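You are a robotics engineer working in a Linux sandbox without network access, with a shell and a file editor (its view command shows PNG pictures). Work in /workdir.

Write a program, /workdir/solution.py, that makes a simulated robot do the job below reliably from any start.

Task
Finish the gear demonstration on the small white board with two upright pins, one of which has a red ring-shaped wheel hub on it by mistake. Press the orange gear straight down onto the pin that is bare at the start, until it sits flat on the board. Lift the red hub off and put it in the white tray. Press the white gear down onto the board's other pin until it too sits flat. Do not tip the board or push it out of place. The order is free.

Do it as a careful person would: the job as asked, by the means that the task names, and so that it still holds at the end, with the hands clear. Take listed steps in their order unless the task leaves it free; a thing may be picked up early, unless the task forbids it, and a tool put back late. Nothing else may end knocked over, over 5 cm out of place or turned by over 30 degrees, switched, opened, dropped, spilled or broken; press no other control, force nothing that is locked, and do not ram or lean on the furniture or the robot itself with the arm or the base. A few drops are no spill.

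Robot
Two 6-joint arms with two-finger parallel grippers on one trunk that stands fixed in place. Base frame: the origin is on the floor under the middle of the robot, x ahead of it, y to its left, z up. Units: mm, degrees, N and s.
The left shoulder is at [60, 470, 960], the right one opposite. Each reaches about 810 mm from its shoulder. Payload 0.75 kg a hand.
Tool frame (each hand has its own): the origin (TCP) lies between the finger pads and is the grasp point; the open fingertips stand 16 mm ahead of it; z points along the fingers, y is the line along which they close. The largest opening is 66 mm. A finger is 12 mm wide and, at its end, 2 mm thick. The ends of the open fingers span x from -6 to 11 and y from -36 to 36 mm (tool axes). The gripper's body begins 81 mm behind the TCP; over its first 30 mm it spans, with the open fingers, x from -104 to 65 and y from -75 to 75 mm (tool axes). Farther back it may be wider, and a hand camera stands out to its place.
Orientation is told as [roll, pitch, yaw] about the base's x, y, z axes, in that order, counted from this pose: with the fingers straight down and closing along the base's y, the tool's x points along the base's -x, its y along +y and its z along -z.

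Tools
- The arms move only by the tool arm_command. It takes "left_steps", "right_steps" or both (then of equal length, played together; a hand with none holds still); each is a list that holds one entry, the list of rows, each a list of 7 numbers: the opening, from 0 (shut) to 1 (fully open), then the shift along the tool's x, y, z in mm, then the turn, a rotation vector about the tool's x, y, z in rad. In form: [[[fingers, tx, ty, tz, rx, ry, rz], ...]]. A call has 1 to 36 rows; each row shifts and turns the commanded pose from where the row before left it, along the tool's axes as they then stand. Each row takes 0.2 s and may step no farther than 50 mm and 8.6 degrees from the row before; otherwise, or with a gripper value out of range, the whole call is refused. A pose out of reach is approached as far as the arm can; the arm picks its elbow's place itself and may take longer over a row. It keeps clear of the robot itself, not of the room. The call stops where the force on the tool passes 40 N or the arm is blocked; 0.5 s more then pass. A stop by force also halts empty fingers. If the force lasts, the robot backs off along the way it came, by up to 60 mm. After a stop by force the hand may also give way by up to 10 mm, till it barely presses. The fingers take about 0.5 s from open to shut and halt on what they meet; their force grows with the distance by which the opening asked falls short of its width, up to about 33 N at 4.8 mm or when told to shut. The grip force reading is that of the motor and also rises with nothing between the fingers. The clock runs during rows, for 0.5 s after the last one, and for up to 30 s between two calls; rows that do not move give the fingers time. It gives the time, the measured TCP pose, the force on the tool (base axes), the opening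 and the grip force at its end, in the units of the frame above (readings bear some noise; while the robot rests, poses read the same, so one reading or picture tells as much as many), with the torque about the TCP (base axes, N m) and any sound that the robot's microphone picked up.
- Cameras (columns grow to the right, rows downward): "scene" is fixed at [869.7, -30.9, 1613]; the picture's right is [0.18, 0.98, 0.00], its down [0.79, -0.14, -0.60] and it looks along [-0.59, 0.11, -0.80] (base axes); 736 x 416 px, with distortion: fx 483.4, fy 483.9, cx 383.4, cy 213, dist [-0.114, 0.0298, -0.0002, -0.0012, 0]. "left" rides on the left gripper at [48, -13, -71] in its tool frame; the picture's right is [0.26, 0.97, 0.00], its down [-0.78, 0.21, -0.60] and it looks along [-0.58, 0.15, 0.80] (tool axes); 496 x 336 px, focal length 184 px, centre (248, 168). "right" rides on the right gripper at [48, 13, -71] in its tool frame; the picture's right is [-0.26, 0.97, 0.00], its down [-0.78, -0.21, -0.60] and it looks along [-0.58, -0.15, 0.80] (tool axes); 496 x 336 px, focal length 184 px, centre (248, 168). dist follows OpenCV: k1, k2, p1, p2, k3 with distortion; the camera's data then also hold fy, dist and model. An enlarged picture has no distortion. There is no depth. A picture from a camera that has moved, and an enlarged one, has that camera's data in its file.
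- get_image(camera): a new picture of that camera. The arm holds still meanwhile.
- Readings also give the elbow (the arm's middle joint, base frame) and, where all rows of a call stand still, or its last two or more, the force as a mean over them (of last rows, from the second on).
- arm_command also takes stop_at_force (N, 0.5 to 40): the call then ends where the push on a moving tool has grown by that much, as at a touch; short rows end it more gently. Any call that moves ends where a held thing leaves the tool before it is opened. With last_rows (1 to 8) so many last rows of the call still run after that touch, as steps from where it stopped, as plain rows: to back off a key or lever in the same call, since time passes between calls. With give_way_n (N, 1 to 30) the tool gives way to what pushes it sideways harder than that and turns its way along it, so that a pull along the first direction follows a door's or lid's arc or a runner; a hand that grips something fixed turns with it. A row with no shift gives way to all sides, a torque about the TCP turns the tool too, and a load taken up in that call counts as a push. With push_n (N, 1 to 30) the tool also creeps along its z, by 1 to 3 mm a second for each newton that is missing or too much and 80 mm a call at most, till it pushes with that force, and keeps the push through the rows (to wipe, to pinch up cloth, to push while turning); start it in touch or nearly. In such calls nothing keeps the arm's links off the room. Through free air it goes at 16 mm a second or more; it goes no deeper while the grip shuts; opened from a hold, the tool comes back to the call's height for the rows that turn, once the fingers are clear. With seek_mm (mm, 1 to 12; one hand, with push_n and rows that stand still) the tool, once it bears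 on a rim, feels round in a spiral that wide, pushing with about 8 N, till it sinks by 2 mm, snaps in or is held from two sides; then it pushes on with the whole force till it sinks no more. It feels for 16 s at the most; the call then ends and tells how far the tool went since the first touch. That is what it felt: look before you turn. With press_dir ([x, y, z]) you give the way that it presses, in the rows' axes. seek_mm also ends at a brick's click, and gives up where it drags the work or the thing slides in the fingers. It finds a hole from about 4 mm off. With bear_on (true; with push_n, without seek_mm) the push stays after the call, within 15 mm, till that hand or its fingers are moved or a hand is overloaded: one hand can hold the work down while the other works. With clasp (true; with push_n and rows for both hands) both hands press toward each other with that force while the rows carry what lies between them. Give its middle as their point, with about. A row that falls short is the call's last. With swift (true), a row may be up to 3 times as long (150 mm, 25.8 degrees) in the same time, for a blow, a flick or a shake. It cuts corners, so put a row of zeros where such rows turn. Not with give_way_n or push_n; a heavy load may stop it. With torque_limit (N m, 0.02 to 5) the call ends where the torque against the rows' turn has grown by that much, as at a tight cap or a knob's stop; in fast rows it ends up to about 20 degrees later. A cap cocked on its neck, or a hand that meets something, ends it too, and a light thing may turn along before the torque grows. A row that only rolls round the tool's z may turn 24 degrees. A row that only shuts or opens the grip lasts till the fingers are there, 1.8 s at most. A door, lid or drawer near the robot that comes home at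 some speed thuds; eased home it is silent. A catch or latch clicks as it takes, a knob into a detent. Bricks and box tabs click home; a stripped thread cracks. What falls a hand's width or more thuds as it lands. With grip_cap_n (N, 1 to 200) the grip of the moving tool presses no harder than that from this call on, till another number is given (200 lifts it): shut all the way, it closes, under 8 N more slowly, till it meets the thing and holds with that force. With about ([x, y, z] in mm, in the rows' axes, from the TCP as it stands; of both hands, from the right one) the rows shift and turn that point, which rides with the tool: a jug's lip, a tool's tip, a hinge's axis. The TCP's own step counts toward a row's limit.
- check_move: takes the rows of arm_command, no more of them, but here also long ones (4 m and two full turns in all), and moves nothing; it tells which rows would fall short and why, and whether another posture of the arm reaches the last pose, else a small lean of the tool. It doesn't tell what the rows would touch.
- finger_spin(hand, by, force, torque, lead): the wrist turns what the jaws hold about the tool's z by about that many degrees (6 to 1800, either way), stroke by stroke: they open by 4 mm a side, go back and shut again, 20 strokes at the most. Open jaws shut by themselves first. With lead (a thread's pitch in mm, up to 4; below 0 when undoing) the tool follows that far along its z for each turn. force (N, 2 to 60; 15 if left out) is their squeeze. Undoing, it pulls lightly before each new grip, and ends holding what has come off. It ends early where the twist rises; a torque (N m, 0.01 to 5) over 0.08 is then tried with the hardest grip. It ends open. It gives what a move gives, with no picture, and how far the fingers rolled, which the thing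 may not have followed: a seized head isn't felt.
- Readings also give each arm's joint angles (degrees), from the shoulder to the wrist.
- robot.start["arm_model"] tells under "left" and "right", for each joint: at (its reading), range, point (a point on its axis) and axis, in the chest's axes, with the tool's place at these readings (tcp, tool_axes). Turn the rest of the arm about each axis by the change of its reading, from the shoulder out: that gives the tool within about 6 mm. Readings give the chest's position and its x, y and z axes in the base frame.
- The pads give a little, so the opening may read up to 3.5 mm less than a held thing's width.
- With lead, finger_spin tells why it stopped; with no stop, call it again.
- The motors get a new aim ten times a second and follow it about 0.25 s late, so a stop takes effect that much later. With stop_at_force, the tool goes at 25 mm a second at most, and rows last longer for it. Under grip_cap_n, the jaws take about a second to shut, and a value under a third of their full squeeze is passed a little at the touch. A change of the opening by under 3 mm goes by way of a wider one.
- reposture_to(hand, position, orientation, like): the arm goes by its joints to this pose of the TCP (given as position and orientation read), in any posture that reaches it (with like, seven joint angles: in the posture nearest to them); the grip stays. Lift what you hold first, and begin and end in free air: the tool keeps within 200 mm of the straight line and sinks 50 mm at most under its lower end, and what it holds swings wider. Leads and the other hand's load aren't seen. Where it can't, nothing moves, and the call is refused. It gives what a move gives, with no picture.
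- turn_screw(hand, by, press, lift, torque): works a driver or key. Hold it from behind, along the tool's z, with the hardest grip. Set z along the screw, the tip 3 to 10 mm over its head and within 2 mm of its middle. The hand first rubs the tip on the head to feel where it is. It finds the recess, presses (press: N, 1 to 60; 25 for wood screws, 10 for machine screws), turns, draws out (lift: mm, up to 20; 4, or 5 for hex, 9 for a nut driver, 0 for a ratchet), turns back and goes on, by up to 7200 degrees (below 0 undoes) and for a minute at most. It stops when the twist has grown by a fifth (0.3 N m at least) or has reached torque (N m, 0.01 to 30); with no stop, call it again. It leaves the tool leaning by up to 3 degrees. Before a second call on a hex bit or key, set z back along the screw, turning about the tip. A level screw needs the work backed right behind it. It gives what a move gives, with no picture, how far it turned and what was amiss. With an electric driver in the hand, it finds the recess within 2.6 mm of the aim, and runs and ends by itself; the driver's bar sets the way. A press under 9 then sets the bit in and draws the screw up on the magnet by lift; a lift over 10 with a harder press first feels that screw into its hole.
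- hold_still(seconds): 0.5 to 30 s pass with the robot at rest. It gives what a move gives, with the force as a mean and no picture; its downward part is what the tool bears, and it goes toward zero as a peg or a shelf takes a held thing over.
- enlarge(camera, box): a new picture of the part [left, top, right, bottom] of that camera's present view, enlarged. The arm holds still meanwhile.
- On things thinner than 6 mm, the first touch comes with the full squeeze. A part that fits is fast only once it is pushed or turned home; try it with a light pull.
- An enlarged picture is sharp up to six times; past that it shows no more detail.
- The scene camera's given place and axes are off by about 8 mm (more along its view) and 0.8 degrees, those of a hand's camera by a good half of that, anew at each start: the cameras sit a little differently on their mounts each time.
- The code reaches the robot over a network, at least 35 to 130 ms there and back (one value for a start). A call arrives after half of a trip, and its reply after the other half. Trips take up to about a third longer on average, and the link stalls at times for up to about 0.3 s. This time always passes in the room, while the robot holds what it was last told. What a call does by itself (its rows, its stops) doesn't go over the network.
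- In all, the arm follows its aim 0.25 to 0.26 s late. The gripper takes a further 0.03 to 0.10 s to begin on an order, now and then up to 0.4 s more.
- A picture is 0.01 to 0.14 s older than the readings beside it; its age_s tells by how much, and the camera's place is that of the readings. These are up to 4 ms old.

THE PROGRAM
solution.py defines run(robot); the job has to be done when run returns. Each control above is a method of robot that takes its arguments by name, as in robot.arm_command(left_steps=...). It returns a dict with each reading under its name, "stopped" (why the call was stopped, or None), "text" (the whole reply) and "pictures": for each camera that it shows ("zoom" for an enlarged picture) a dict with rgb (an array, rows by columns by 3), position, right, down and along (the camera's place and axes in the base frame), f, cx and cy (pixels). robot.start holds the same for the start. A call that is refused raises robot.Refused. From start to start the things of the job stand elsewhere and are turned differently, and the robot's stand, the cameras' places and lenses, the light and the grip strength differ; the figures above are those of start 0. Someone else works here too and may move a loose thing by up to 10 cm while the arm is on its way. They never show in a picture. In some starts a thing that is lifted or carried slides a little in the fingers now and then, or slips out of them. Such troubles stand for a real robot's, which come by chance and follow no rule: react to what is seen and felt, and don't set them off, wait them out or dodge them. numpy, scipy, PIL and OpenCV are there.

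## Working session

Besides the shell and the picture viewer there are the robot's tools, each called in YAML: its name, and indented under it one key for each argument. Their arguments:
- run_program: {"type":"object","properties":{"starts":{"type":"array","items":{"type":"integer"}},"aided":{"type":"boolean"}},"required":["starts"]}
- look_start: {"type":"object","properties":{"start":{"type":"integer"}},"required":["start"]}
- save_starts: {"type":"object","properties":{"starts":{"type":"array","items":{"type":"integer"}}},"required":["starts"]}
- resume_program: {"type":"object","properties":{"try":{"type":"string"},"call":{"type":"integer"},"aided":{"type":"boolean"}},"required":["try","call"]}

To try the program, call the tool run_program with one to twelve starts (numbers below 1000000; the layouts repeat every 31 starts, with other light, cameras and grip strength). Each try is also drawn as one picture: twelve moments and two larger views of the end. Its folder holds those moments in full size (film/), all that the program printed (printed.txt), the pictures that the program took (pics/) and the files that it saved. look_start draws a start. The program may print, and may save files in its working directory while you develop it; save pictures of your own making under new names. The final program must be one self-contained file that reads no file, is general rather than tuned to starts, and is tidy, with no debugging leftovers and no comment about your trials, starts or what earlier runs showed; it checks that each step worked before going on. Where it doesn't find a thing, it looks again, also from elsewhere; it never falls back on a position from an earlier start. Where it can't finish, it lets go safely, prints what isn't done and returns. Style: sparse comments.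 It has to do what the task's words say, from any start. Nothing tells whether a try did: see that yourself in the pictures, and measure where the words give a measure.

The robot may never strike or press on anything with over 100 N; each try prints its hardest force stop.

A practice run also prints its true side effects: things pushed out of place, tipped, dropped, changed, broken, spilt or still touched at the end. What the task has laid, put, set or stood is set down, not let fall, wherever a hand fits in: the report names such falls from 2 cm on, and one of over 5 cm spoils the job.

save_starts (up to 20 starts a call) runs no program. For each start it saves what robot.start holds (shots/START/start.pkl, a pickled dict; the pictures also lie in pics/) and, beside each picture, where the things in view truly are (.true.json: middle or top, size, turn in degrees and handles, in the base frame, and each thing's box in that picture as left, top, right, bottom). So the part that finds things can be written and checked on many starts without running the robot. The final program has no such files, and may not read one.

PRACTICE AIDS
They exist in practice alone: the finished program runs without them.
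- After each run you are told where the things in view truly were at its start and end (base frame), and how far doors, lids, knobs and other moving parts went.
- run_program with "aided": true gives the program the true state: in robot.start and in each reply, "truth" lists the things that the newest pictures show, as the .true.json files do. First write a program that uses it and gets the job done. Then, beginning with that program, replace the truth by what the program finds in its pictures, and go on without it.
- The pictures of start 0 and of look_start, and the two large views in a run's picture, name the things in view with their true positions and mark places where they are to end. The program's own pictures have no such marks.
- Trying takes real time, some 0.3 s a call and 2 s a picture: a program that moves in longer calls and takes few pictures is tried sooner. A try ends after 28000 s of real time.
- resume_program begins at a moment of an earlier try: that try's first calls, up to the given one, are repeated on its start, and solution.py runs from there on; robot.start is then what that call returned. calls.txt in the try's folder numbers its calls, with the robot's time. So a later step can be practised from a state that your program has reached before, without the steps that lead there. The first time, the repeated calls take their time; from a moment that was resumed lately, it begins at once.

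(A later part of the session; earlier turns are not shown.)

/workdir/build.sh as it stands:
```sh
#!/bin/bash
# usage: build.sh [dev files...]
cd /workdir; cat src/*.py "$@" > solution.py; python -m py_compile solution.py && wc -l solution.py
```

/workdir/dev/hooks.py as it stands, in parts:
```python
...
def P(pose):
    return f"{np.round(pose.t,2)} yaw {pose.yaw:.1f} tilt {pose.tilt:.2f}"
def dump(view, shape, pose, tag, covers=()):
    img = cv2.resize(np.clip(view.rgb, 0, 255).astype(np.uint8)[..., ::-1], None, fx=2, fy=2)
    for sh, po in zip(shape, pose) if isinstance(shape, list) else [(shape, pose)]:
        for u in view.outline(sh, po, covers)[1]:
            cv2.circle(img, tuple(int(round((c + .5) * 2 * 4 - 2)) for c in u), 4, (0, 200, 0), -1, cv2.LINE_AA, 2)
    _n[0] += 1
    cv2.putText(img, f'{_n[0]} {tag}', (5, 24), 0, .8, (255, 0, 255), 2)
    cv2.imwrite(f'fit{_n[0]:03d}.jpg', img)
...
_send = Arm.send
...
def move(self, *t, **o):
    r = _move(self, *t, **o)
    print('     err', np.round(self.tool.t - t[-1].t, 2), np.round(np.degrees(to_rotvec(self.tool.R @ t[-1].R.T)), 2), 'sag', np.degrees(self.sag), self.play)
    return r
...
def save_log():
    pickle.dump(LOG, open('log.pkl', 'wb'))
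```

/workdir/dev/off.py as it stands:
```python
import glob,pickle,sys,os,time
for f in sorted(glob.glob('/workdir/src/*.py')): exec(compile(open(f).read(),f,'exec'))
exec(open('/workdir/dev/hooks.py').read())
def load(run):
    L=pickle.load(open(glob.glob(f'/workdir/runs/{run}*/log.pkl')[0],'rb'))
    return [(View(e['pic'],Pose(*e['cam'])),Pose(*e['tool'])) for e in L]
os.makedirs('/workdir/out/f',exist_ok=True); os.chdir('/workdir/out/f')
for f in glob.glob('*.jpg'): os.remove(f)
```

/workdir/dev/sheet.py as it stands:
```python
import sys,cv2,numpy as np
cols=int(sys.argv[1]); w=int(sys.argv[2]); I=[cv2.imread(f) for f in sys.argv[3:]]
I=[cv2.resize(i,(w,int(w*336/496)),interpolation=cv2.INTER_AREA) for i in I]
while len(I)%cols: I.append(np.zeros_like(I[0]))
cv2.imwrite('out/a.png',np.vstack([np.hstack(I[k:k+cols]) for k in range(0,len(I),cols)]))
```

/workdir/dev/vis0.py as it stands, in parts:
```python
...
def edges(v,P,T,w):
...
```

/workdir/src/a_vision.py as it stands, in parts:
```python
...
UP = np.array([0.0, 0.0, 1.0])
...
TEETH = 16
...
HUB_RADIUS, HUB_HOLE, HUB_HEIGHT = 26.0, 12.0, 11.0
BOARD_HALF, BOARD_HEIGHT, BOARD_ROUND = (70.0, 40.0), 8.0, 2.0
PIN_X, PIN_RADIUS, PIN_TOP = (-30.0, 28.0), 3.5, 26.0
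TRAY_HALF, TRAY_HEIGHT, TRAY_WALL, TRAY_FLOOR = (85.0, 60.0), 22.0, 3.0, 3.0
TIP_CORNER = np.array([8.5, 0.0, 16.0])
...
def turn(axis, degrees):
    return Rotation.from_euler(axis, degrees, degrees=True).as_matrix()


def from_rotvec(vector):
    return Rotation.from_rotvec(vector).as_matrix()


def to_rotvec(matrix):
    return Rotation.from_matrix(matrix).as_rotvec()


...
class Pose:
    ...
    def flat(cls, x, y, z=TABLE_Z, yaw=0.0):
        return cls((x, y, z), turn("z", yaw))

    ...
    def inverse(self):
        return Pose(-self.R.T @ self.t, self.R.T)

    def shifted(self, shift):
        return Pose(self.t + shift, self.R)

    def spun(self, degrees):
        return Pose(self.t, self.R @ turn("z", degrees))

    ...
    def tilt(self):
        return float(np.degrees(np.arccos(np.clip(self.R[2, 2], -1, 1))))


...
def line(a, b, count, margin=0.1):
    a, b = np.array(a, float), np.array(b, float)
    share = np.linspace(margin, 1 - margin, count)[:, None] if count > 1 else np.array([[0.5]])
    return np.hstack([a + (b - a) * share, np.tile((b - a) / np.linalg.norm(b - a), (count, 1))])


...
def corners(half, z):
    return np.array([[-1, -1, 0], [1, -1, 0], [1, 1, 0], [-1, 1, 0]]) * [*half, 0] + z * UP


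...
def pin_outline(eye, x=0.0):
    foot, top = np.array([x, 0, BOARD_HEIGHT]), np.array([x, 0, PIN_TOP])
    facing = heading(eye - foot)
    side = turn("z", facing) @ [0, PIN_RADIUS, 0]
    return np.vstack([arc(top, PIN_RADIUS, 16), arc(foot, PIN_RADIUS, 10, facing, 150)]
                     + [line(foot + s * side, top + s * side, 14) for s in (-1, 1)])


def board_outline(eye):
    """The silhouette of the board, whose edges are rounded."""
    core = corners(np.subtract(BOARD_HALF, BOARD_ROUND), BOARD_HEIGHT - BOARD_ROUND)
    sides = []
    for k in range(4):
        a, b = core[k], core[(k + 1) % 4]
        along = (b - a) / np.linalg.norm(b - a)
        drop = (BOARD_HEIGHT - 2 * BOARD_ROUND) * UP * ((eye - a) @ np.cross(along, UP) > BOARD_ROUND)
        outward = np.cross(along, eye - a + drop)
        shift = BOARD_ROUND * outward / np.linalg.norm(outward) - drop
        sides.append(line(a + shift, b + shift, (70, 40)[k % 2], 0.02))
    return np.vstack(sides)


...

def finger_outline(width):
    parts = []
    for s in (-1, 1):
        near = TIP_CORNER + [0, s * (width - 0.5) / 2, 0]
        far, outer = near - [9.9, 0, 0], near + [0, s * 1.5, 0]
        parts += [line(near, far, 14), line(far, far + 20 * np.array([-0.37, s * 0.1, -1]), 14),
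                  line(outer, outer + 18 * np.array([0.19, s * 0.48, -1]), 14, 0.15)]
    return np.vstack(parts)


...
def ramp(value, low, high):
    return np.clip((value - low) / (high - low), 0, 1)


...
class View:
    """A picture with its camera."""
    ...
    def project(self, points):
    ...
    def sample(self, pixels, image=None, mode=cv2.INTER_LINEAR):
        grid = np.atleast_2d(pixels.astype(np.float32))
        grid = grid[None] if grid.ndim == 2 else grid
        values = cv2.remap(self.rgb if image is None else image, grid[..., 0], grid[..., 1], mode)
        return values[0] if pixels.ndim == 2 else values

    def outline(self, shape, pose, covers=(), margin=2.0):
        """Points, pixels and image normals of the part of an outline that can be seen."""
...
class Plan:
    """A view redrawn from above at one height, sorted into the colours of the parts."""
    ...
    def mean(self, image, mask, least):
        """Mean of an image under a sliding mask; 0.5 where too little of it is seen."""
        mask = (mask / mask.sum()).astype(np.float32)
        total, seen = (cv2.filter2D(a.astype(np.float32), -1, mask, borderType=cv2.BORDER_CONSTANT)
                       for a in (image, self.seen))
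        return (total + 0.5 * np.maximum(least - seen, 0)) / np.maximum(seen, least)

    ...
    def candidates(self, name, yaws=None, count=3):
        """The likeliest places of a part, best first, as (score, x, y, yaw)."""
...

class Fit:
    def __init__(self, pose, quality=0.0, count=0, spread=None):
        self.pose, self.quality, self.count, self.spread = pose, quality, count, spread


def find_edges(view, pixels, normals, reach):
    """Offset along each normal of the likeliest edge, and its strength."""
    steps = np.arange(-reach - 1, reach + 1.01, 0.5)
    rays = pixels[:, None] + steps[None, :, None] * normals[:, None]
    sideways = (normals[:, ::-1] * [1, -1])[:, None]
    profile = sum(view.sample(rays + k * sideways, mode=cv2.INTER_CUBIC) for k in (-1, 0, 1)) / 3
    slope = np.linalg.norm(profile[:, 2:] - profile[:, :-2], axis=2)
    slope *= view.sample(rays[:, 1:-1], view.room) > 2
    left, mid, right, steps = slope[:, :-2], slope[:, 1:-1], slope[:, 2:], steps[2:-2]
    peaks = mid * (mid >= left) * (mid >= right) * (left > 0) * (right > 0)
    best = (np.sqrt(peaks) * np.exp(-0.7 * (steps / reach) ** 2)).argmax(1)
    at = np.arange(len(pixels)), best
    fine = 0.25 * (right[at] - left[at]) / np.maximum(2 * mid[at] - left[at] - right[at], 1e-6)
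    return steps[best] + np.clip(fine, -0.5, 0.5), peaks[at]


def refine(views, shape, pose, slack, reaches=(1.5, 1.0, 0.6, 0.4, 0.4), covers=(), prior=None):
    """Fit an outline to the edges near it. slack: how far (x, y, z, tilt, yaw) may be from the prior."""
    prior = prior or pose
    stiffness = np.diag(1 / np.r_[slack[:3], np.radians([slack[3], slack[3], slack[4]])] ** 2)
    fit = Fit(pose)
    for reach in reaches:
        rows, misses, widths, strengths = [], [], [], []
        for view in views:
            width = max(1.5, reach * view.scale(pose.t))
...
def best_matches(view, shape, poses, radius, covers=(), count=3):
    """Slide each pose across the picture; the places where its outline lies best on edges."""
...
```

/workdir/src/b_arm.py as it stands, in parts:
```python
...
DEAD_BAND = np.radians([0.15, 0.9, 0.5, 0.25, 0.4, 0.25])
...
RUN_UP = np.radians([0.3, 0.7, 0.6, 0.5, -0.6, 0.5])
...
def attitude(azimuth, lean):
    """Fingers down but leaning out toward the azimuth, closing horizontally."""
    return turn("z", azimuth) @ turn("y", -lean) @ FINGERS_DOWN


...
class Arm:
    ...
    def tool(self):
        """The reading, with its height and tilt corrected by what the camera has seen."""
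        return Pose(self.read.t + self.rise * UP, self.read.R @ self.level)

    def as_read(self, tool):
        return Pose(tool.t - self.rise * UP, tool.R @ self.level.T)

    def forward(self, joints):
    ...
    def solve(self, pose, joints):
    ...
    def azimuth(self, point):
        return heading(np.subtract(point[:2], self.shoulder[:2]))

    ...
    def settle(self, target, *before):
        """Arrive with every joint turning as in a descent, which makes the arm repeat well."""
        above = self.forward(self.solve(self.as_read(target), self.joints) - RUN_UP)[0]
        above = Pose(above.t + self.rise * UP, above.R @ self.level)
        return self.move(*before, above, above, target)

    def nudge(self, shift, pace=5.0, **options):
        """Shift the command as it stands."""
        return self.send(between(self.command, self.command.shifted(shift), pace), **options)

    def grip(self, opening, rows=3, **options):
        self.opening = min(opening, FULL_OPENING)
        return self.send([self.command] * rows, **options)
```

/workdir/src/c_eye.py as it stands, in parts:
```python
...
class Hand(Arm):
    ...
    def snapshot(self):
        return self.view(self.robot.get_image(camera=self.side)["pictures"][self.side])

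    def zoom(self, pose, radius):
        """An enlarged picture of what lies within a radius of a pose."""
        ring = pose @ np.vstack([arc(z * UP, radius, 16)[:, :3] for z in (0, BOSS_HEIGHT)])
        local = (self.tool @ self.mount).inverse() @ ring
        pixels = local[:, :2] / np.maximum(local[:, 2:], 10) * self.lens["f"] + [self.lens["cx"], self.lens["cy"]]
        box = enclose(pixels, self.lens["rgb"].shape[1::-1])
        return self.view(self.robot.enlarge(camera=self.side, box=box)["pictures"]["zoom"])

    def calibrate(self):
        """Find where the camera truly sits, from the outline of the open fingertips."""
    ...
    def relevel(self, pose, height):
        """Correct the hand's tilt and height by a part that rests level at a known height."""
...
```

View /workdir/out/a.png

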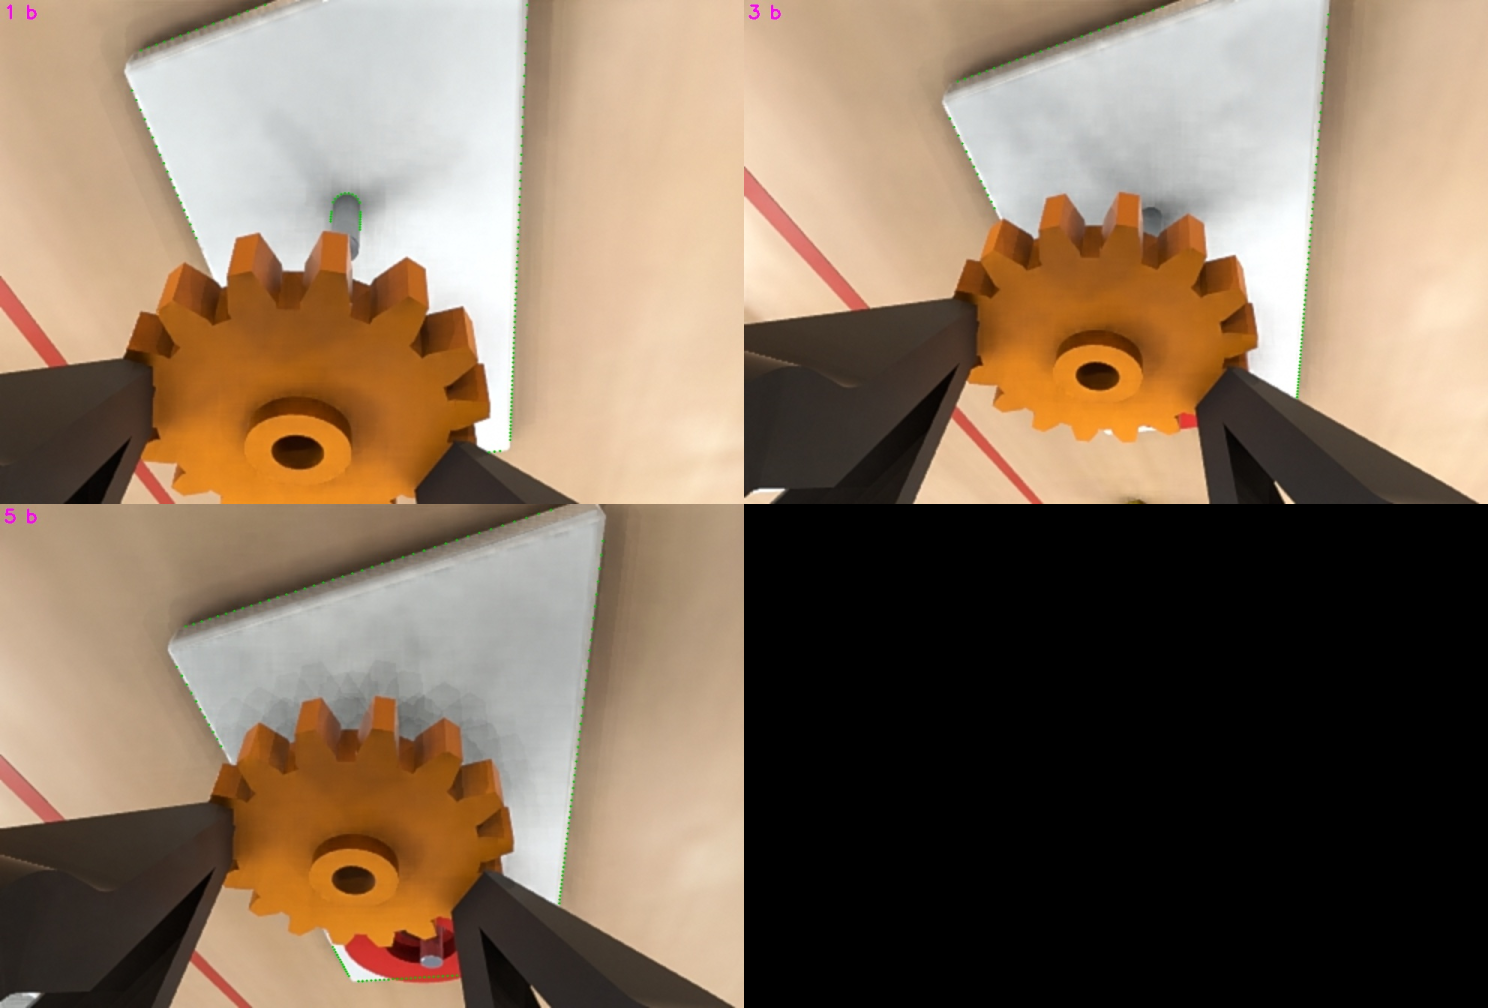

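```bash
cd /workdir; sed -i 's/(70.0, 40.0), 8.0, 2.0/(70.0, 40.0), 8.0, 1.5/' src/a_vision.py; cat > dev/test2.py <<'EOF'

def gear_fit(hand, guess, slack, view=None, wide=False):
    view = view or hand.zoom(guess, 42)
    starts = best_matches(view, gear_outline, [Pose(guess.t+dz*UP,guess.R).spun(a) for a in np.arange(0, 22.5, 3.75) for dz in (-12,-6,0,6,12)], 12, count=6) if wide else [guess]
    fits = [refine([view], gear_outline, s, slack, (2, 1.5, 1, .6, .4, .4)) for s in starts]
    f = max(fits, key=lambda f: f.quality)
    dump(view, gear_outline, f.pose, f'gear {f.quality:.2f}')
    print('gear', P(f.pose), [round(f.quality, 2) for f in fits])
    return f

def settle2(self, target, k, n, hold):
    above = self.forward(self.solve(self.as_read(target), self.joints) - RUN_UP*k)[0]
    above = Pose(above.t + self.rise * UP, above.R @ self.level)
    pose, joints, commands = self.read, self.joints, []
    q = self.solve(self.as_read(target), self.joints)
    top = q - RUN_UP*k + self.sag - np.sign(RUN_UP)*DEAD_BAND; end = q + self.sag + np.sign(RUN_UP)*DEAD_BAND
    cmds = [self.forward(top)[0]]*hold + [self.forward(top+(end-top)*s)[0] for s in n]
    _send(self, cmds); self.play = np.sign(RUN_UP)
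    return self.tool.t - target.t

def run(robot):
  try:
    L = Hand(robot, 'left')
    plan = Plan(View(robot.start['pictures']['scene']), (480, 0), (270, 560), 910)
    _, x, y, _ = plan.candidates('orange')[0]
    g = Pose.flat(x, y)
    R = attitude(L.azimuth(g.t), 20)
    def grasp(g, up):
        return Pose(g.t + up * UP - R @ TIP_CORNER - 2.5 * turn('z', L.azimuth(g.t))[:, 0], R)
    L.opening = 66
    L.move(grasp(g, 120), grasp(g, 65))
    print('cal', L.calibrate(), L.mount.t, L.given_mount.t)
    v = L.snapshot()
    c = Plan(v, g.t, (120, 120), 909).candidates('orange')
    g = Pose.flat(*c[0][1:3])
    f = gear_fit(L, g, (30, 30, 15, 6, 30), wide=True)
    g = L.relevel(f.pose, 900); print(P(g), L.rise, np.degrees(to_rotvec(L.level)))
    L.settle(grasp(g, 30))
    rng = np.random.default_rng(0)
    for k, n, hold in ((1, [1,1], 3), (1, [.5,.7,.85,1,1], 3), (2, [1,1], 3), (2, [.5,.7,.85,.95,1,1], 3), (3, [.4,.6,.75,.85,.92,.97,1,1], 3), (1.5, [.5,.7,.8,.87,.92,.96,.98,1,1,1,1,1], 3)):
        E = np.array([settle2(L, grasp(g, 30).shifted(rng.uniform(-2, 2, 3)), k, n, hold) for _ in range(6)])
        print('SETTLE', k, n, E.mean(0), E.std(0))
    for up in (16, 16):
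        L.settle(grasp(g, up))
        f = gear_fit(L, g, (10, 10, 5, 3, 30), wide=True)
        g = L.relevel(f.pose, 900)
        print('OFF', grasp(g, up).t - L.tool.t)
    L.nudge([0, 0, 901.5 - (L.tool @ TIP_CORNER)[2]])
    L.grip(0, 5)
    held = L.tool.inverse() @ g
    L.move(L.tool.shifted(45 * UP))
    f = gear_fit(L, L.tool @ held, (10, 10, 5, 3, 30), wide=True); held = L.tool.inverse() @ f.pose; print('in tool', P(held))
    b = Pose.flat(568, 179, 900, 0)
    pin = b @ Pose((-30, 0, 0))
    R = attitude(L.azimuth(pin.t), 20)
    L.settle(grasp(pin, 45), grasp(pin, 50))
    def look(first=False):
        nonlocal b, held
        v = L.zoom(L.tool @ held, 62)
        f = gear_fit(L, L.tool @ held, (3, 3, 3, 3, 10), view=v); held = L.tool.inverse() @ f.pose
        cov = [(f.pose, 32.5, 9), (b @ Pose((28, -4, 8)), 28, 11)]
        if first: b = best_matches(v, board_outline, [b.spun(a) for a in (-4, -2, 0, 2, 4)], 15, cov)[0]
        fb = refine([v], board_outline, b, (10, 10, 2, 1.5, 5), (4, 3, 2, 1.5, 1, .6, .4), cov)
        dump(v, board_outline, fb.pose, 'board', cov)
        rel = fb.pose.inverse() @ f.pose
        b = L.relevel(fb.pose, 900)
        print('BOARD', P(fb.pose), round(fb.quality, 2), 'gear-pin', rel.t - [-30, 0, 8], 'tilt', np.degrees(to_rotvec(rel.R @ turn('z', -rel.yaw))), 'held', held.t)
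        return rel.t - [-30, 0, 8]
    look(True)
    for i in range(4):
        gear = L.tool @ held
        L.settle(Pose(b @ [-30, 0, 29], turn('z', gear.yaw)) @ held.inverse())
        if np.hypot(*look()[:2]) < .4: break
    for i in range(12):
        L.nudge([0, 0, -3], 1.5)
        look()
    L.move(L.tool, free=False)
    L.grip(58)
    look()
    L.move(L.tool.shifted(30 * UP))
    held = L.tool.inverse() @ Pose(b @ [-30, 0, 8], (L.tool @ held).R)
    look()
  finally:
    save_log()
EOF
./build.sh dev/hooks.py dev/test2.py
```

```text
716 solution.py
```

run_program:
  starts: [0]
  aided: true

```text
start 0: the program ran to its end; ended at 130 s after 84 calls; force stops 0; side effects: none; picture: runs/008_start0/film.png
truly, at the start (base frame, mm): bored gear middle [468.0, 84.0, 904.0], turned -20.0 degrees; first gear pin top [533.0, 170.0, 908.0], turned -90.0 degrees; wheel hub middle [591.0, 166.0, 913.0], turned 0.0 degrees; white sorting tray top [553.0, -70.0, 903.0], turned 0.0 degrees; bored gear middle [425.0, 253.0, 904.0], turned 84.0 degrees; second gear pin top [591.0, 170.0, 908.0], turned -90.0 degrees; gear board middle [563.0, 170.0, 913.0], turned 0.0 degrees; sorting tray middle [553.0, -70.0, 911.0], turned 0.0 degrees; second island drawer middle [486.0, 351.0, 784.0], slid to 0.0 (shut 0.0, open 312.0); third island drawer middle [486.0, -233.0, 784.0], slid to 0.0 (shut 0.0, open 312.0)
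truly, at the end (base frame, mm): bored gear middle [533.0, 164.0, 912.0], turned -8.0 degrees; first gear pin top [533.0, 164.0, 908.0], turned -89.0 degrees; wheel hub middle [591.0, 162.0, 913.0], turned 1.0 degrees; white sorting tray top [553.0, -70.0, 903.0], turned 0.0 degrees; bored gear middle [425.0, 253.0, 904.0], turned 84.0 degrees; second gear pin top [591.0, 165.0, 908.0], turned -89.0 degrees; gear board middle [563.0, 164.0, 913.0], turned 1.0 degrees; wheel hub rib middle [603.0, 162.0, 915.0], slid to -0.0 (shut 0.0, open 2.0); printed cube middle [733.0, 120.0, 914.0], turned 25.0 degrees; sorting tray middle [553.0, -70.0, 911.0], turned 0.0 degrees; second island drawer middle [486.0, 351.0, 784.0], slid to 0.0 (shut 0.0, open 312.0); glue stick middle [640.0, 450.0, 948.0], turned 0.0 degrees; printed cube middle [803.0, 30.0, 914.0], turned 50.0 degrees; second pull-out board middle [528.0, 351.0, 681.0], slid to 0.0 (shut 0.0, open 300.0); hex driver middle [740.0, 470.0, 910.0], turned 80.0 degrees; third island drawer middle [486.0, -233.0, 784.0], slid to 0.0 (shut 0.0, open 312.0)
truly, parts that move: second island drawer slides from 0 (shut) to 312 (open) mm: 0 at the start, 0 to 0 on the way, 0 at the end; third island drawer slides from 0 (shut) to 312 (open) mm: 0 at the start, 0 to 0 on the way, 0 at the end; second pull-out board slides from 0 (shut) to 300 (open) mm: 0 at the start, 0 to 0 on the way, 0 at the end; third pull-out board slides from 0 (shut) to 300 (open) mm: 0 at the start, 0 to 0 on the way, 0 at the end; wheel hub rib slides from 0 (shut) to 2 (open) mm: -0 at the start, -0 to -0 on the way, -0 at the end
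  21.72]
   l n3 tool [534.3 179.9 930.7] cmd-read [ 0.2 -3.1  5.4] F [ 1.9 -1.6  6.5] w 48.7  
gear [539.04 179.01 908.7 ] yaw 21.6 tilt 0.13 [0.88]
BOARD [568.63 180.19 900.24] yaw -0.2 tilt 0.04 1.0 gear-pin [ 0.41 -1.29  0.45] tilt [-0.08  0.06  0.  ] held [ 4.25  0.11 21.75]
   l n3 tool [534.5 179.5 929.1] cmd-read [ 0.  -2.7  3.7] F [ 2.4 -0.7  7. ] w 48.7  
gear [539.22 178.73 907.04] yaw 21.5 tilt 0.20 [0.91]
BOARD [568.63 180.07 899.72] yaw -0.1 tilt 0.07 1.0 gear-pin [ 0.6  -1.4  -0.65] tilt [-0.22 -0.    0.  ] held [ 4.25  0.11 21.76]
   l n3 tool [535.6 179.3 929.3] cmd-read [-1.1 -2.5  0.8] F [ 5.4 -3.1 11.2] w 48.7  
gear [540.21 178.08 907.24] yaw 21.6 tilt 0.18 [0.88]
BOARD [569.49 179.54 899.9 ] yaw -0.0 tilt 0.04 1.0 gear-pin [ 0.72 -1.48 -0.68] tilt [-0.17 -0.04  0.  ] held [ 4.28  0.11 21.75]
   l n3 tool [536.4 178.7 929.2] cmd-read [-1.9 -1.9 -2. ] F [ 7.5 -5.2 13.8] w 48.7  
gear [541.15 177.61 907.16] yaw 21.6 tilt 0.17 [0.91]
BOARD [570.35 179.19 899.82] yaw 0.0 tilt 0.03 1.0 gear-pin [ 0.81 -1.56 -0.65] tilt [-0.14 -0.04  0.  ] held [ 4.3   0.13 21.73]
   l n3 tool [536.6 178.6 929.3] cmd-read [-2.1 -1.8 -4.9] F [ 8.4 -5.2 15.7] w 48.7  
gear [541.7  177.37 907.39] yaw 21.6 tilt 0.09 [0.92]
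BOARD [570.83 179.04 900.03] yaw 0.1 tilt 0.01 1.0 gear-pin [ 0.86 -1.62 -0.64] tilt [-0.09 -0.02  0.  ] held [ 4.33  0.13 21.73]
   l n3 tool [537.1 178.2 929.2] cmd-read [-2.6 -1.4 -7.8] F [ 7.1 -5.  16.1] w 48.7  
gear [541.99 177.13 907.26] yaw 21.6 tilt 0.06 [0.94]
BOARD [571.1  178.85 899.96] yaw 0.2 tilt 0.09 1.0 gear-pin [ 0.89 -1.61 -0.66] tilt [-0.1   0.02  0.  ] held [ 4.36  0.14 21.68]
   l n2 tool [537.4 177.9 929. ] cmd-read [ 0.  -4.1  6.2] F [-1.9  0.1  6.4] w 48.7  
     err [ 0.36 -0.53  0.19] [-0.2  -0.17 -0.04] sag [ 0.1  -1.26 -0.92  0.19  0.21  0.01] [ 1.  1.  1.  1. -1.  1.]
   l n3 tool [538.1 178.4 929.2] cmd-read [-0.7 -4.6  6. ] F [ 2.3 -1.7  5.5] w 57.7  
gear [542.32 177.12 907.34] yaw 21.2 tilt 0.50 [0.32]
BOARD [568.37 178.47 902.35] yaw 0.3 tilt 1.05 0.74 gear-pin [ 3.91 -1.29 -3.22] tilt [0.73 0.03 0.  ] held [ 4.99 -0.31 21.3 ]
   l n3 tool [537.7 178.8 954.9] cmd-read [ 1.4 -5.3 30.9] F [ 0.2 -0.1 -8.2] w 57.7  
     err [-0.5   0.2  -1.32] [ 0.26  0.53 -0.27] sag [ 0.15 -1.58 -0.52 -0.01 -0.45  0.41] [ 1. -1. -1.  1.  1. -1.]
gear [538.92 176.79 906.53] yaw 19.6 tilt 2.02 [0.46]
BOARD [567.96 180.39 903.42] yaw 2.0 tilt 2.68 0.85 gear-pin [ 1.03 -2.58 -3.55] tilt [ 0.29  4.69 -0.06] held [17.37 -4.7  44.68]
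```

```bash
cd /workdir; cat runs/008_start0/printed.txt | cut -c1-190
```

```text
   l n13 tool [471.8  87.  976.3] cmd-read [ 1.7 -1.   7.1] F [ 0.9 -1.7  6.2] w 65.7  
     err [-0.3   0.65 -6.64] [ 0.41  0.3  -0.03] sag [-0.   -1.25 -1.09  0.09  0.43  0.02] [-1.  1.  1.  1. -1. -1.]
cal True [ 47.74 -14.1  -76.23] [ 47.5  -12.28 -71.08]
gear [470.94  99.14 890.08] yaw 8.3 tilt 2.53 [0.43, 0.4, 0.43, 0.4, 0.43, 0.39]
[470.55  95.41 900.  ] yaw 8.3 tilt 0.00 10.35836840506829 [ 1.91 -1.52 -0.67]
   l n7 tool [470.   96.  948.4] cmd-read [ 0.8 -4.2  6.5] F [ 1.8 -0.8  5.2] w 65.7  
     err [-0.54  0.62  0.42] [-0.25  0.19 -0.09] sag [ 0.14 -1.03 -1.36 -0.34  0.54  0.36] [ 1.  1.  1.  1. -1.  1.]
SETTLE 1 [1, 1] [ 0.04 -0.81 -0.11] [0.57 0.41 0.43]
SETTLE 1 [0.5, 0.7, 0.85, 1, 1] [ 0.34 -1.21 -0.31] [0.34 0.33 0.39]
SETTLE 2 [1, 1] [-0.34 -0.17 -0.73] [0.61 0.29 0.54]
SETTLE 2 [0.5, 0.7, 0.85, 0.95, 1, 1] [ 0.43 -0.83 -0.82] [0.49 0.26 0.51]
SETTLE 3 [0.4, 0.6, 0.75, 0.85, 0.92, 0.97, 1, 1] [ 0.47 -0.71 -0.87] [0.12 0.25 0.36]
SETTLE 1.5 [0.5, 0.7, 0.8, 0.87, 0.92, 0.96, 0.98, 1, 1, 1, 1, 1] [ 0.36 -0.56 -1.39] [0.46 0.27 0.54]
   l n6 tool [471.8  94.5 933.3] cmd-read [-0.4 -3.5  7.2] F [0.4 0.6 4.3] w 65.7  
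     err [ 1.26 -0.88 -0.68] [ 0.02 -0.21  0.17] sag [ 0.08 -1.3  -1.07 -0.08  0.64  0.04] [ 1.  1.  1.  1. -1.  1.]
gear [473.2   98.   902.43] yaw 8.6 tilt 0.78 [0.35, 0.32, 0.46, 0.38, 0.37, 0.31]
OFF [1.94 3.16 3.69]
   l n6 tool [473.7  99.3 933.6] cmd-read [-0.6 -5.   7.5] F [ 2.9 -1.2  5. ] w 65.7  
     err [ 0.16  1.55 -0.31] [-0.02  0.16  0.12] sag [ 0.26 -1.2  -1.29 -0.23  0.64  0.14] [ 1.  1.  1.  1. -1.  1.]
gear [474.15  95.82 901.24] yaw 9.9 tilt 4.77 [1.0, 1.0, 0.37, 0.41, 1.0, 0.43]
OFF [ 3.24 -3.43  2.05]
   l n3 tool [473.3  98.6 922.9] cmd-read [-0.2 -4.3  4.5] F [ 5.6 -3.8 11.9] w 65.5  
   l n5 tool [472.   96.5 922.6] cmd-read [ 1.1 -2.2  4.8] F [-8.7  7.3  3.4] w 48.7  
   l n3 tool [471.3  96.3 965.4] cmd-read [ 0.1 -4.7 32.8] F [-0.1  1.2 -8. ] w 48.7  
     err [-0.7 -0.2 -2.2] [ 0.55  0.44 -0.17] sag [ 0.17 -1.67 -0.79 -0.16 -0.08  0.24] [ 1. -1. -1.  1.  1. -1.]
gear [475.44  94.9  943.33] yaw 9.7 tilt 0.53 [0.91, 0.91, 0.91, 0.91, 0.91, 0.41]
in tool [ 4.26  0.06 21.75] yaw 124.2 tilt 156.89
   l n12 tool [538.8 179.3 965.3] cmd-read [-0.2 -4.6  7.4] F [2.3 0.5 5.1] w 48.7  
     err [0.79 0.31 2.35] [ 0.09 -0.55  0.11] sag [ 0.1  -1.4  -0.85  0.26  0.15  0.  ] [ 1.  1.  1.  1. -1.  1.]
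gear [542.01 177.58 943.  ] yaw 21.6 tilt 4.04 [0.94]
BOARD [568.03 178.22 901.85] yaw -1.0 tilt 0.37 0.98 gear-pin [ 4.07 -1.36 33.18] tilt [-1.34  3.76 -0.01] held [ 4.25  0.1  21.79]
   l n6 tool [533.2 180.4 951.3] cmd-read [ 0.  -4.9  6.7] F [ 1.6 -1.   5.4] w 48.7  
     err [-0.09  0.19  0.6 ] [-0.27 -0.16  0.05] sag [ 0.16 -1.16 -1.2   0.11  0.53  0.03] [ 1.  1.  1.  1. -1.  1.]
gear [538.23 179.62 929.11] yaw 21.7 tilt 0.35 [0.92]
BOARD [569.1  180.6  898.41] yaw -0.6 tilt 0.28 1.0 gear-pin [-0.86 -1.12 22.71] tilt [-0.59 -0.17  0.  ] held [ 4.24  0.11 21.79]
   l n6 tool [534.4 181.4 951.1] cmd-read [ 0.1 -4.6  6.3] F [ 3.2 -1.7  4.9] w 48.7  
     err [-0.06 -0.28  0.4 ] [ 0.14  0.08 -0.04] sag [ 0.1  -1.26 -0.92  0.19  0.21  0.01] [ 1.  1.  1.  1. -1.  1.]
gear [539.09 180.68 929.09] yaw 21.6 tilt 0.18 [0.93]
BOARD [568.8  180.4  900.33] yaw -0.6 tilt 0.10 1.0 gear-pin [ 0.29  0.04 20.75] tilt [ 0.08  0.04 -0.  ] held [ 4.23  0.1  21.78]
   l n3 tool [533.9 181.3 947.5] cmd-read [ 0.6 -4.5  6.5] F [ 2.4 -0.8  4. ] w 48.7  
gear [538.57 180.29 925.27] yaw 21.6 tilt 0.18 [0.94]
BOARD [568.75 180.27 900.  ] yaw -0.6 tilt 0.07 1.0 gear-pin [-0.19 -0.29 17.25] tilt [ 0.18  0.1  -0.  ] held [ 4.25  0.09 21.76]
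   l n3 tool [533.9 180.8 943.5] cmd-read [ 0.6 -4.   7.5] F [0.9 0.4 5.5] w 48.7  
gear [538.71 180.15 921.44] yaw 21.6 tilt 0.18 [0.93]
BOARD [568.72 180.36 899.77] yaw -0.5 tilt 0.02 1.0 gear-pin [-0.01 -0.47 13.68] tilt [ 0.13  0.11 -0.  ] held [ 4.24  0.1  21.79]
   l n3 tool [534.2 180.3 941.5] cmd-read [ 0.3 -3.5  6.8] F [0.7 0.4 4.5] w 48.7  
gear [538.74 179.53 919.48] yaw 21.6 tilt 0.12 [0.92]
BOARD [568.54 180.44 900.41] yaw -0.5 tilt 0.07 1.0 gear-pin [ 0.23 -1.15 11.11] tilt [-0.01  0.18 -0.  ] held [ 4.24  0.1  21.77]
   l n3 tool [534.1 180.2 938.3] cmd-read [ 0.4 -3.4  6.6] F [ 3.4 -2.2  5.5] w 48.7  
gear [538.67 179.43 916.23] yaw 21.6 tilt 0.23 [0.92]
BOARD [568.53 180.34 899.84] yaw -0.3 tilt 0.09 1.0 gear-pin [ 0.12 -1.09  8.35] tilt [-0.1   0.13  0.  ] held [ 4.26  0.1  21.75]
   l n3 tool [533.7 180.1 935.7] cmd-read [ 0.8 -3.3  6.3] F [ 2.8 -0.9  6. ] w 48.7  
gear [538.22 179.38 913.56] yaw 21.6 tilt 0.17 [0.91]
BOARD [568.12 180.29 899.93] yaw -0.3 tilt 0.05 1.0 gear-pin [ 0.11 -1.09  5.65] tilt [-0.08  0.16  0.  ] held [ 4.26  0.1  21.76]
   l n3 tool [534.1 180.1 933.4] cmd-read [ 0.4 -3.3  5.7] F [ 1.9 -1.5  5.8] w 48.7  
gear [538.53 179.32 911.34] yaw 21.5 tilt 0.13 [0.9]
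BOARD [568.35 180.32 900.04] yaw -0.3 tilt 0.03 0.99 gear-pin [ 0.19 -1.14  3.32] tilt [-0.11  0.11  0.  ] held [ 4.26  0.1  21.72]
   l n3 tool [534.3 179.9 930.7] cmd-read [ 0.2 -3.1  5.4] F [ 1.9 -1.6  6.5] w 48.7  
gear [539.04 179.01 908.7 ] yaw 21.6 tilt 0.13 [0.88]
BOARD [568.63 180.19 900.24] yaw -0.2 tilt 0.04 1.0 gear-pin [ 0.41 -1.29  0.45] tilt [-0.08  0.06  0.  ] held [ 4.25  0.11 21.75]
   l n3 tool [534.5 179.5 929.1] cmd-read [ 0.  -2.7  3.7] F [ 2.4 -0.7  7. ] w 48.7  
gear [539.22 178.73 907.04] yaw 21.5 tilt 0.20 [0.91]
BOARD [568.63 180.07 899.72] yaw -0.1 tilt 0.07 1.0 gear-pin [ 0.6  -1.4  -0.65] tilt [-0.22 -0.    0.  ] held [ 4.25  0.11 21.76]
   l n3 tool [535.6 179.3 929.3] cmd-read [-1.1 -2.5  0.8] F [ 5.4 -3.1 11.2] w 48.7  
gear [540.21 178.08 907.24] yaw 21.6 tilt 0.18 [0.88]
BOARD [569.49 179.54 899.9 ] yaw -0.0 tilt 0.04 1.0 gear-pin [ 0.72 -1.48 -0.68] tilt [-0.17 -0.04  0.  ] held [ 4.28  0.11 21.75]
   l n3 tool [536.4 178.7 929.2] cmd-read [-1.9 -1.9 -2. ] F [ 7.5 -5.2 13.8] w 48.7  
gear [541.15 177.61 907.16] yaw 21.6 tilt 0.17 [0.91]
BOARD [570.35 179.19 899.82] yaw 0.0 tilt 0.03 1.0 gear-pin [ 0.81 -1.56 -0.65] tilt [-0.14 -0.04  0.  ] held [ 4.3   0.13 21.73]
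   l n3 tool [536.6 178.6 929.3] cmd-read [-2.1 -1.8 -4.9] F [ 8.4 -5.2 15.7] w 48.7  
gear [541.7  177.37 907.39] yaw 21.6 tilt 0.09 [0.92]
BOARD [570.83 179.04 900.03] yaw 0.1 tilt 0.01 1.0 gear-pin [ 0.86 -1.62 -0.64] tilt [-0.09 -0.02  0.  ] held [ 4.33  0.13 21.73]
   l n3 tool [537.1 178.2 929.2] cmd-read [-2.6 -1.4 -7.8] F [ 7.1 -5.  16.1] w 48.7  
gear [541.99 177.13 907.26] yaw 21.6 tilt 0.06 [0.94]
BOARD [571.1  178.85 899.96] yaw 0.2 tilt 0.09 1.0 gear-pin [ 0.89 -1.61 -0.66] tilt [-0.1   0.02  0.  ] held [ 4.36  0.14 21.68]
   l n2 tool [537.4 177.9 929. ] cmd-read [ 0.  -4.1  6.2] F [-1.9  0.1  6.4] w 48.7  
     err [ 0.36 -0.53  0.19] [-0.2  -0.17 -0.04] sag [ 0.1  -1.26 -0.92  0.19  0.21  0.01] [ 1.  1.  1.  1. -1.  1.]
   l n3 tool [538.1 178.4 929.2] cmd-read [-0.7 -4.6  6. ] F [ 2.3 -1.7  5.5] w 57.7  
gear [542.32 177.12 907.34] yaw 21.2 tilt 0.50 [0.32]
BOARD [568.37 178.47 902.35] yaw 0.3 tilt 1.05 0.74 gear-pin [ 3.91 -1.29 -3.22] tilt [0.73 0.03 0.  ] held [ 4.99 -0.31 21.3 ]
   l n3 tool [537.7 178.8 954.9] cmd-read [ 1.4 -5.3 30.9] F [ 0.2 -0.1 -8.2] w 57.7  
     err [-0.5   0.2  -1.32] [ 0.26  0.53 -0.27] sag [ 0.15 -1.58 -0.52 -0.01 -0.45  0.41] [ 1. -1. -1.  1.  1. -1.]
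gear [538.92 176.79 906.53] yaw 19.6 tilt 2.02 [0.46]
BOARD [567.96 180.39 903.42] yaw 2.0 tilt 2.68 0.85 gear-pin [ 1.03 -2.58 -3.55] tilt [ 0.29  4.69 -0.06] held [17.37 -4.7  44.68]
```

```bash
cd /workdir; cd runs/008_start0; F="$(ls fit*.jpg | tail -6) fit001.jpg fit002.jpg"; cd ../..; python dev/sheet.py 3 496 $(for f in $F; do echo runs/008_start0/$f; done); tail -12 runs/008_start0/calls.txt | cut -c1-250
```

```text
73 122.3 s enlarge
74 123.6 s arm_command
75 123.6 s enlarge
76 125.0 s arm_command
77 125.0 s enlarge
78 126.3 s arm_command
79 126.4 s enlarge
80 127.5 s arm_command
81 128.7 s arm_command
82 128.8 s enlarge
83 130.1 s arm_command
84 130.2 s enlarge
```

View /workdir/out/a.png

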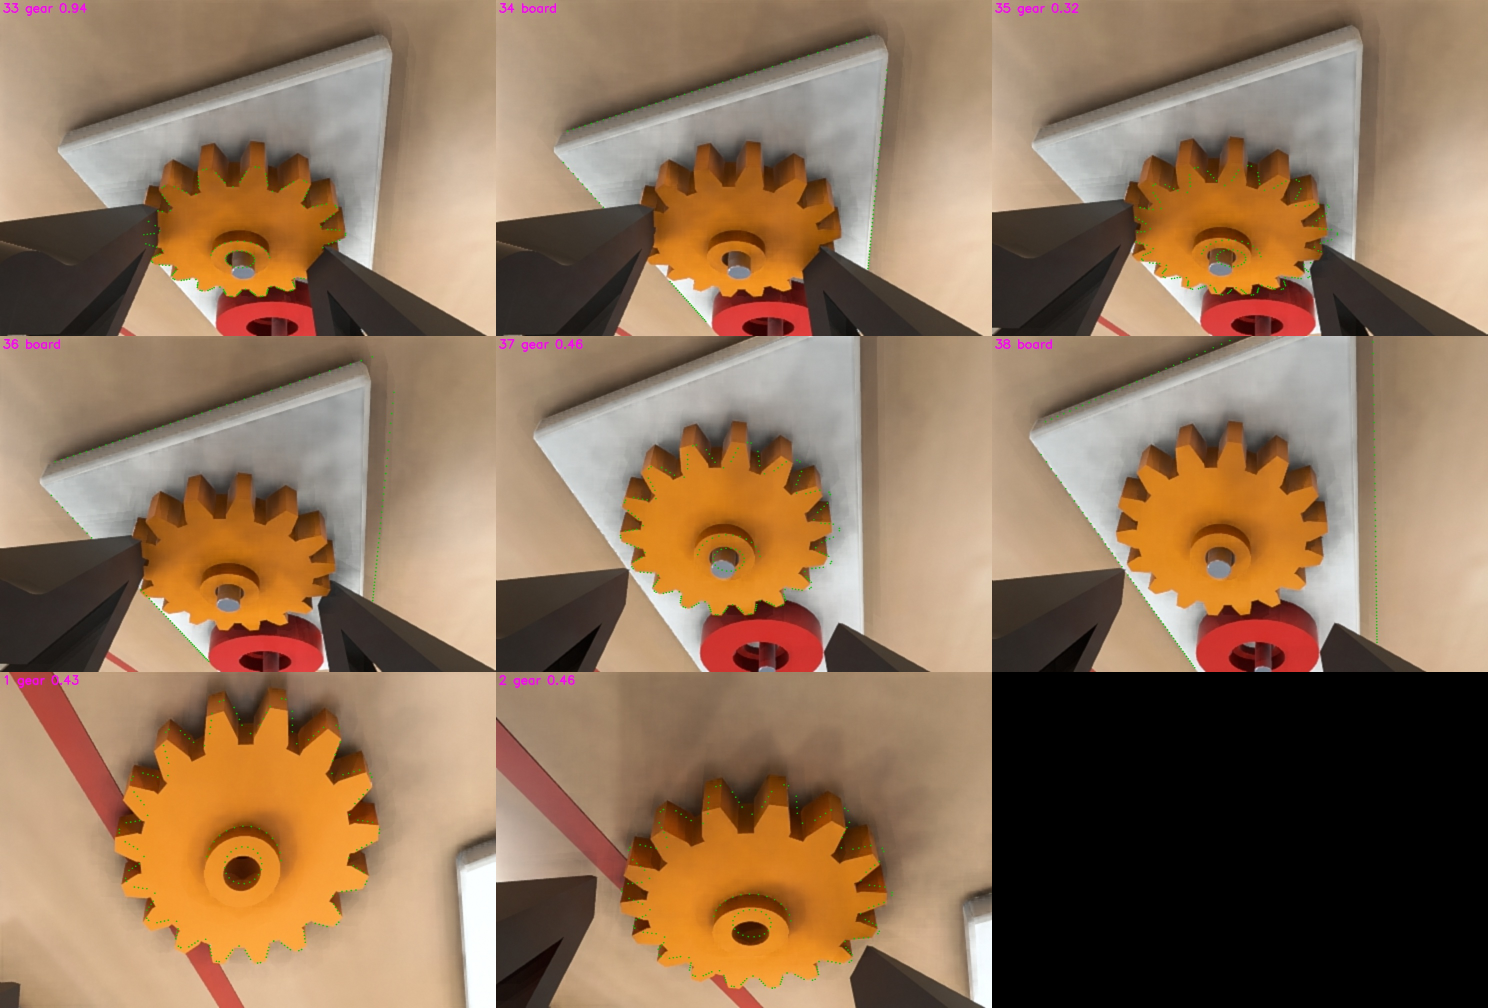

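```bash
cd /workdir; python - <<'EOF'
s=open('src/a_vision.py').read()
s=s.replace("(70.0, 40.0), 8.0, 1.5","(70.0, 40.0), 8.0, 1.0")
a=s.index('def board_outline'); b=s.index('def finger_outline')
s=s[:a]+'''def box_outline(eye, half, height, rounding):
    """The silhouette of a box with rounded edges."""
    core = corners(np.subtract(half, rounding), height - rounding)
    sides = []
    for k in range(4):
        a, b = core[k], core[(k + 1) % 4]
        along = (b - a) / np.linalg.norm(b - a)
        drop = (height - 2 * rounding) * UP * ((eye - a) @ np.cross(along, UP) > rounding)
        outward = np.cross(along, eye - a + drop)
        shift = rounding * outward / np.linalg.norm(outward) - drop
        sides.append(line(a + shift, b + shift, int(half[k % 2]), 0.02))
    return np.vstack(sides)


def board_outline(eye):
    return np.vstack([box_outline(eye, BOARD_HALF, BOARD_HEIGHT, EDGE_ROUND)]
                     + [pin_outline(eye, x) for x in PIN_X])


def tray_outline(eye):
    return box_outline(eye, TRAY_HALF, TRAY_HEIGHT, EDGE_ROUND)


'''+s[b:]
s=s.replace("BOARD_HALF, BOARD_HEIGHT, BOARD_ROUND","BOARD_HALF, BOARD_HEIGHT, EDGE_ROUND")
s=s.replace("TRAY_HALF, TRAY_HEIGHT, TRAY_WALL, TRAY_FLOOR = (85.0, 60.0), 22.0, 3.0, 3.0","TRAY_HALF, TRAY_HEIGHT, TRAY_FLOOR = (85.0, 60.0), 22.0, 3.0")
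a=s.index('class Fit:'); b=s.index('def find_edges')
s=s[:a]+'''class Fit:
    """quality: the share of the outline that lies on edges; spread: how far off the place may be."""

    def __init__(self, pose, quality=0.0, spread=np.inf):
        self.pose, self.quality, self.spread = pose, quality, spread


'''+s[b:]
a=s.index('def refine')
s=s[:a]+'''def refine(view, shape, pose, prior, slack, reach=2.0, covers=()):
    """Fit an outline to the edges within reach. slack: likely (xy, z, tilt) distance from the prior."""
    stiffness = np.diag(1 / np.r_[slack[0], slack[0], slack[1], np.radians([slack[2], slack[2], 30])] ** 2)
    for reach in [*(reach * 0.7 ** np.arange(np.log(0.4 / reach) / np.log(0.7))), 0.4]:
        width = max(1.5, reach * view.scale(pose.t))
        points, pixels, normals = view.outline(shape, pose, covers, 3.5)
        if len(points) < 12:
            return Fit(pose)
        misses, strengths = find_edges(view, pixels, normals, width)
        pull = np.stack([((view.project(points + 0.05 * axis) - pixels) * normals).sum(1) / 0.05
                         for axis in np.eye(3)], 1)
        rows = np.hstack([pull, np.cross(points - pose.t, pull)])
        drift = np.r_[pose.t - prior.t, np.cross(prior.R[:, 2], pose.R[:, 2])]
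        step = np.zeros(6)
        for round_ in range(6):
            scale = width * max(0.7 - 0.15 * round_, 0.25)
            weight = ramp(strengths, 2, 10) / (1 + ((misses - rows @ step) / scale) ** 2) ** 2
            normal = (rows.T * weight) @ rows + stiffness
            step = np.linalg.solve(normal, (rows.T * weight) @ misses - stiffness @ drift)
        pose = Pose(pose.t + step[:3], from_rotvec(step[3:]) @ pose.R)
    good = (strengths > 3) & (abs(misses - rows @ step) < max(0.6, 0.4 * width))
    sideways = pull @ pose.R[:, :2]
    weakest = (sideways[good] ** 2).sum(0) / ((sideways ** 2).sum(0) + 1e-9)
    return Fit(pose, float(good.mean() + weakest.min()) / 2, float(np.sqrt(np.linalg.inv(normal)[[0, 1], [0, 1]].max())))


def best_matches(view, shape, poses, radius, grain=0.7, covers=(), count=6):
    """Slide each pose across the picture; the places where its outline lies best on edges."""
    scale = view.scale(poses[0].t)
    pace = max(1.0, grain * scale)
    smooth = cv2.GaussianBlur(view.rgb, (0, 0), pace)
    gx, gy = (cv2.Sobel(smooth, cv2.CV_32F, dx, 1 - dx) * pace / 8 for dx in (1, 0))
    energy = (gx * gx + gy * gy).sum(2)
    weight = (view.room > 2 * pace + 1) / ((energy + 1e-6) * (1 + 3.0 / np.sqrt(energy + 1e-6)))
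    field = np.dstack([(gx * gx - gy * gy).sum(2) * weight, 2 * (gx * gy).sum(2) * weight]).astype(np.float32)
    steps = np.arange(-np.ceil(radius * scale / pace), np.ceil(radius * scale / pace) + 1) * pace
    shifts = np.stack(np.meshgrid(steps, steps), -1).reshape(-1, 2).astype(np.float32)
    found = []
    for pose in poses:
        _, pixels, normals = view.outline(shape, pose, covers, -1)
        pixels, normals = pixels[::2].astype(np.float32), normals[::2].astype(np.float32)
        if len(pixels) < 8:
            continue
        doubled = np.c_[normals[:, 0] ** 2 - normals[:, 1] ** 2, 2 * normals[:, 0] * normals[:, 1]]
        score = view.sample(shifts[:, None] + pixels, field).reshape(len(shifts), -1) @ doubled.ravel()
        best = score.argmax()
        shift = view.camera.R[:, :2] @ shifts[best] / view.scale(pose.t)
        found.append((score[best] / len(pixels), pose.shifted(shift)))
    return [pose for _, pose in sorted(found, key=lambda item: -item[0])[:count]]


def variants(view, guess, spins, depth, tilt, tilt_step):
    """Poses around a guess: spun, nearer or farther along the line of sight, and tilted."""
    ray = guess.t - view.camera.t
    steps = np.arange(-(tilt // tilt_step), tilt // tilt_step + 1) * tilt_step
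    tilts = [from_rotvec(np.radians([x, y, 0])) for x in steps for y in steps if np.hypot(x, y) <= 1.1 * tilt]
    return [Pose(guess.t + ray * share, lean @ guess.R).spun(spin) for spin in spins for lean in tilts
            for share in np.linspace(-depth, depth, 2 * int(depth / 0.04) + 1)]


def match(view, name, guess, covers=(), doubt=(3.0, 2.0), astray=False):
    """The pose of a part near a guess, searching ever wider. doubt: in height and tilt."""
    shape, spins, radius, grain = KINDS[name]
    slack = (30.0, *doubt)
    searches = [(0, 0, 4.0), (0.04 * (1 + (doubt[0] > 5)), 2 * doubt[1], 4.0)]
    if astray:
        searches.append((0.08, 35.0, 7.0))
    best = refine(view, shape, guess, guess, slack, 3 * grain, covers)
    for search in searches:
        if best.quality > SURE:
            break
        if search[1] > 20:
            slack = (30.0, 15.0, 30.0)
        for start in best_matches(view, shape, variants(view, guess, spins, *search), radius, grain, covers):
            fit = refine(view, shape, start, guess, slack, 3 * grain, covers)
            best = max(best, fit, key=lambda item: item.quality)
    return best


SURE, LIKELY = 0.82, 0.62
GEAR = (gear_outline, np.arange(-3, 3) * 60 / TEETH, 14.0, 0.7)
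KINDS = {"orange": GEAR, "white": GEAR, "hub": (hub_outline, [0], 14.0, 0.7),
         "board": (board_outline, np.arange(-12, 13, 3), 25.0, 1.5),
         "tray": (tray_outline, np.arange(-12, 13, 3), 25.0, 2.0)}
'''
open('src/a_vision.py','w').write(s)
EOF
cat > dev/t3.py <<'EOF'
exec(open('/workdir/dev/off.py').read())
V=load('008'); rng=np.random.default_rng(0)
for i,g in ((2,Pose.flat(466,99)),(3,Pose.flat(470.5,95.4)),(4,Pose.flat(473,98))):
    v=V[i][0]
    for k in range(4):
        t=time.time(); f=match(v,'orange',g.shifted(np.r_[rng.uniform(-6,6,2),0]).spun(rng.uniform(0,22)),doubt=(8,4)); print(i,P(f.pose),round(f.quality,2),round(f.spread,2),round(time.time()-t,2))
EOF
python dev/t3.py
```

```text
2 [470.11  98.6  892.92] yaw -12.9 tilt 5.42 1.0 0.09 0.22
2 [470.11  98.6  892.92] yaw 9.6 tilt 5.42 1.0 0.09 2.98
2 [470.11  98.6  892.92] yaw 9.6 tilt 5.42 1.0 0.09 2.95
2 [470.11  98.6  892.92] yaw -12.9 tilt 5.42 1.0 0.09 0.2
3 [474.43  96.38 903.1 ] yaw 10.0 tilt 5.40 0.98 0.11 0.2
3 [474.43  96.38 903.1 ] yaw 10.0 tilt 5.40 0.98 0.11 2.89
3 [474.43  96.38 903.1 ] yaw -12.6 tilt 5.40 0.98 0.11 0.2
3 [474.43  96.38 903.1 ] yaw 10.0 tilt 5.40 0.98 0.11 3.23
4 [474.15  95.82 901.24] yaw 9.9 tilt 4.78 1.0 0.1 0.22
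4 [474.15  95.82 901.23] yaw 9.9 tilt 4.78 1.0 0.1 0.21
4 [474.15  95.82 901.23] yaw 9.9 tilt 4.78 1.0 0.1 0.21
4 [474.15  95.82 901.23] yaw 9.9 tilt 4.78 1.0 0.1 0.21
```

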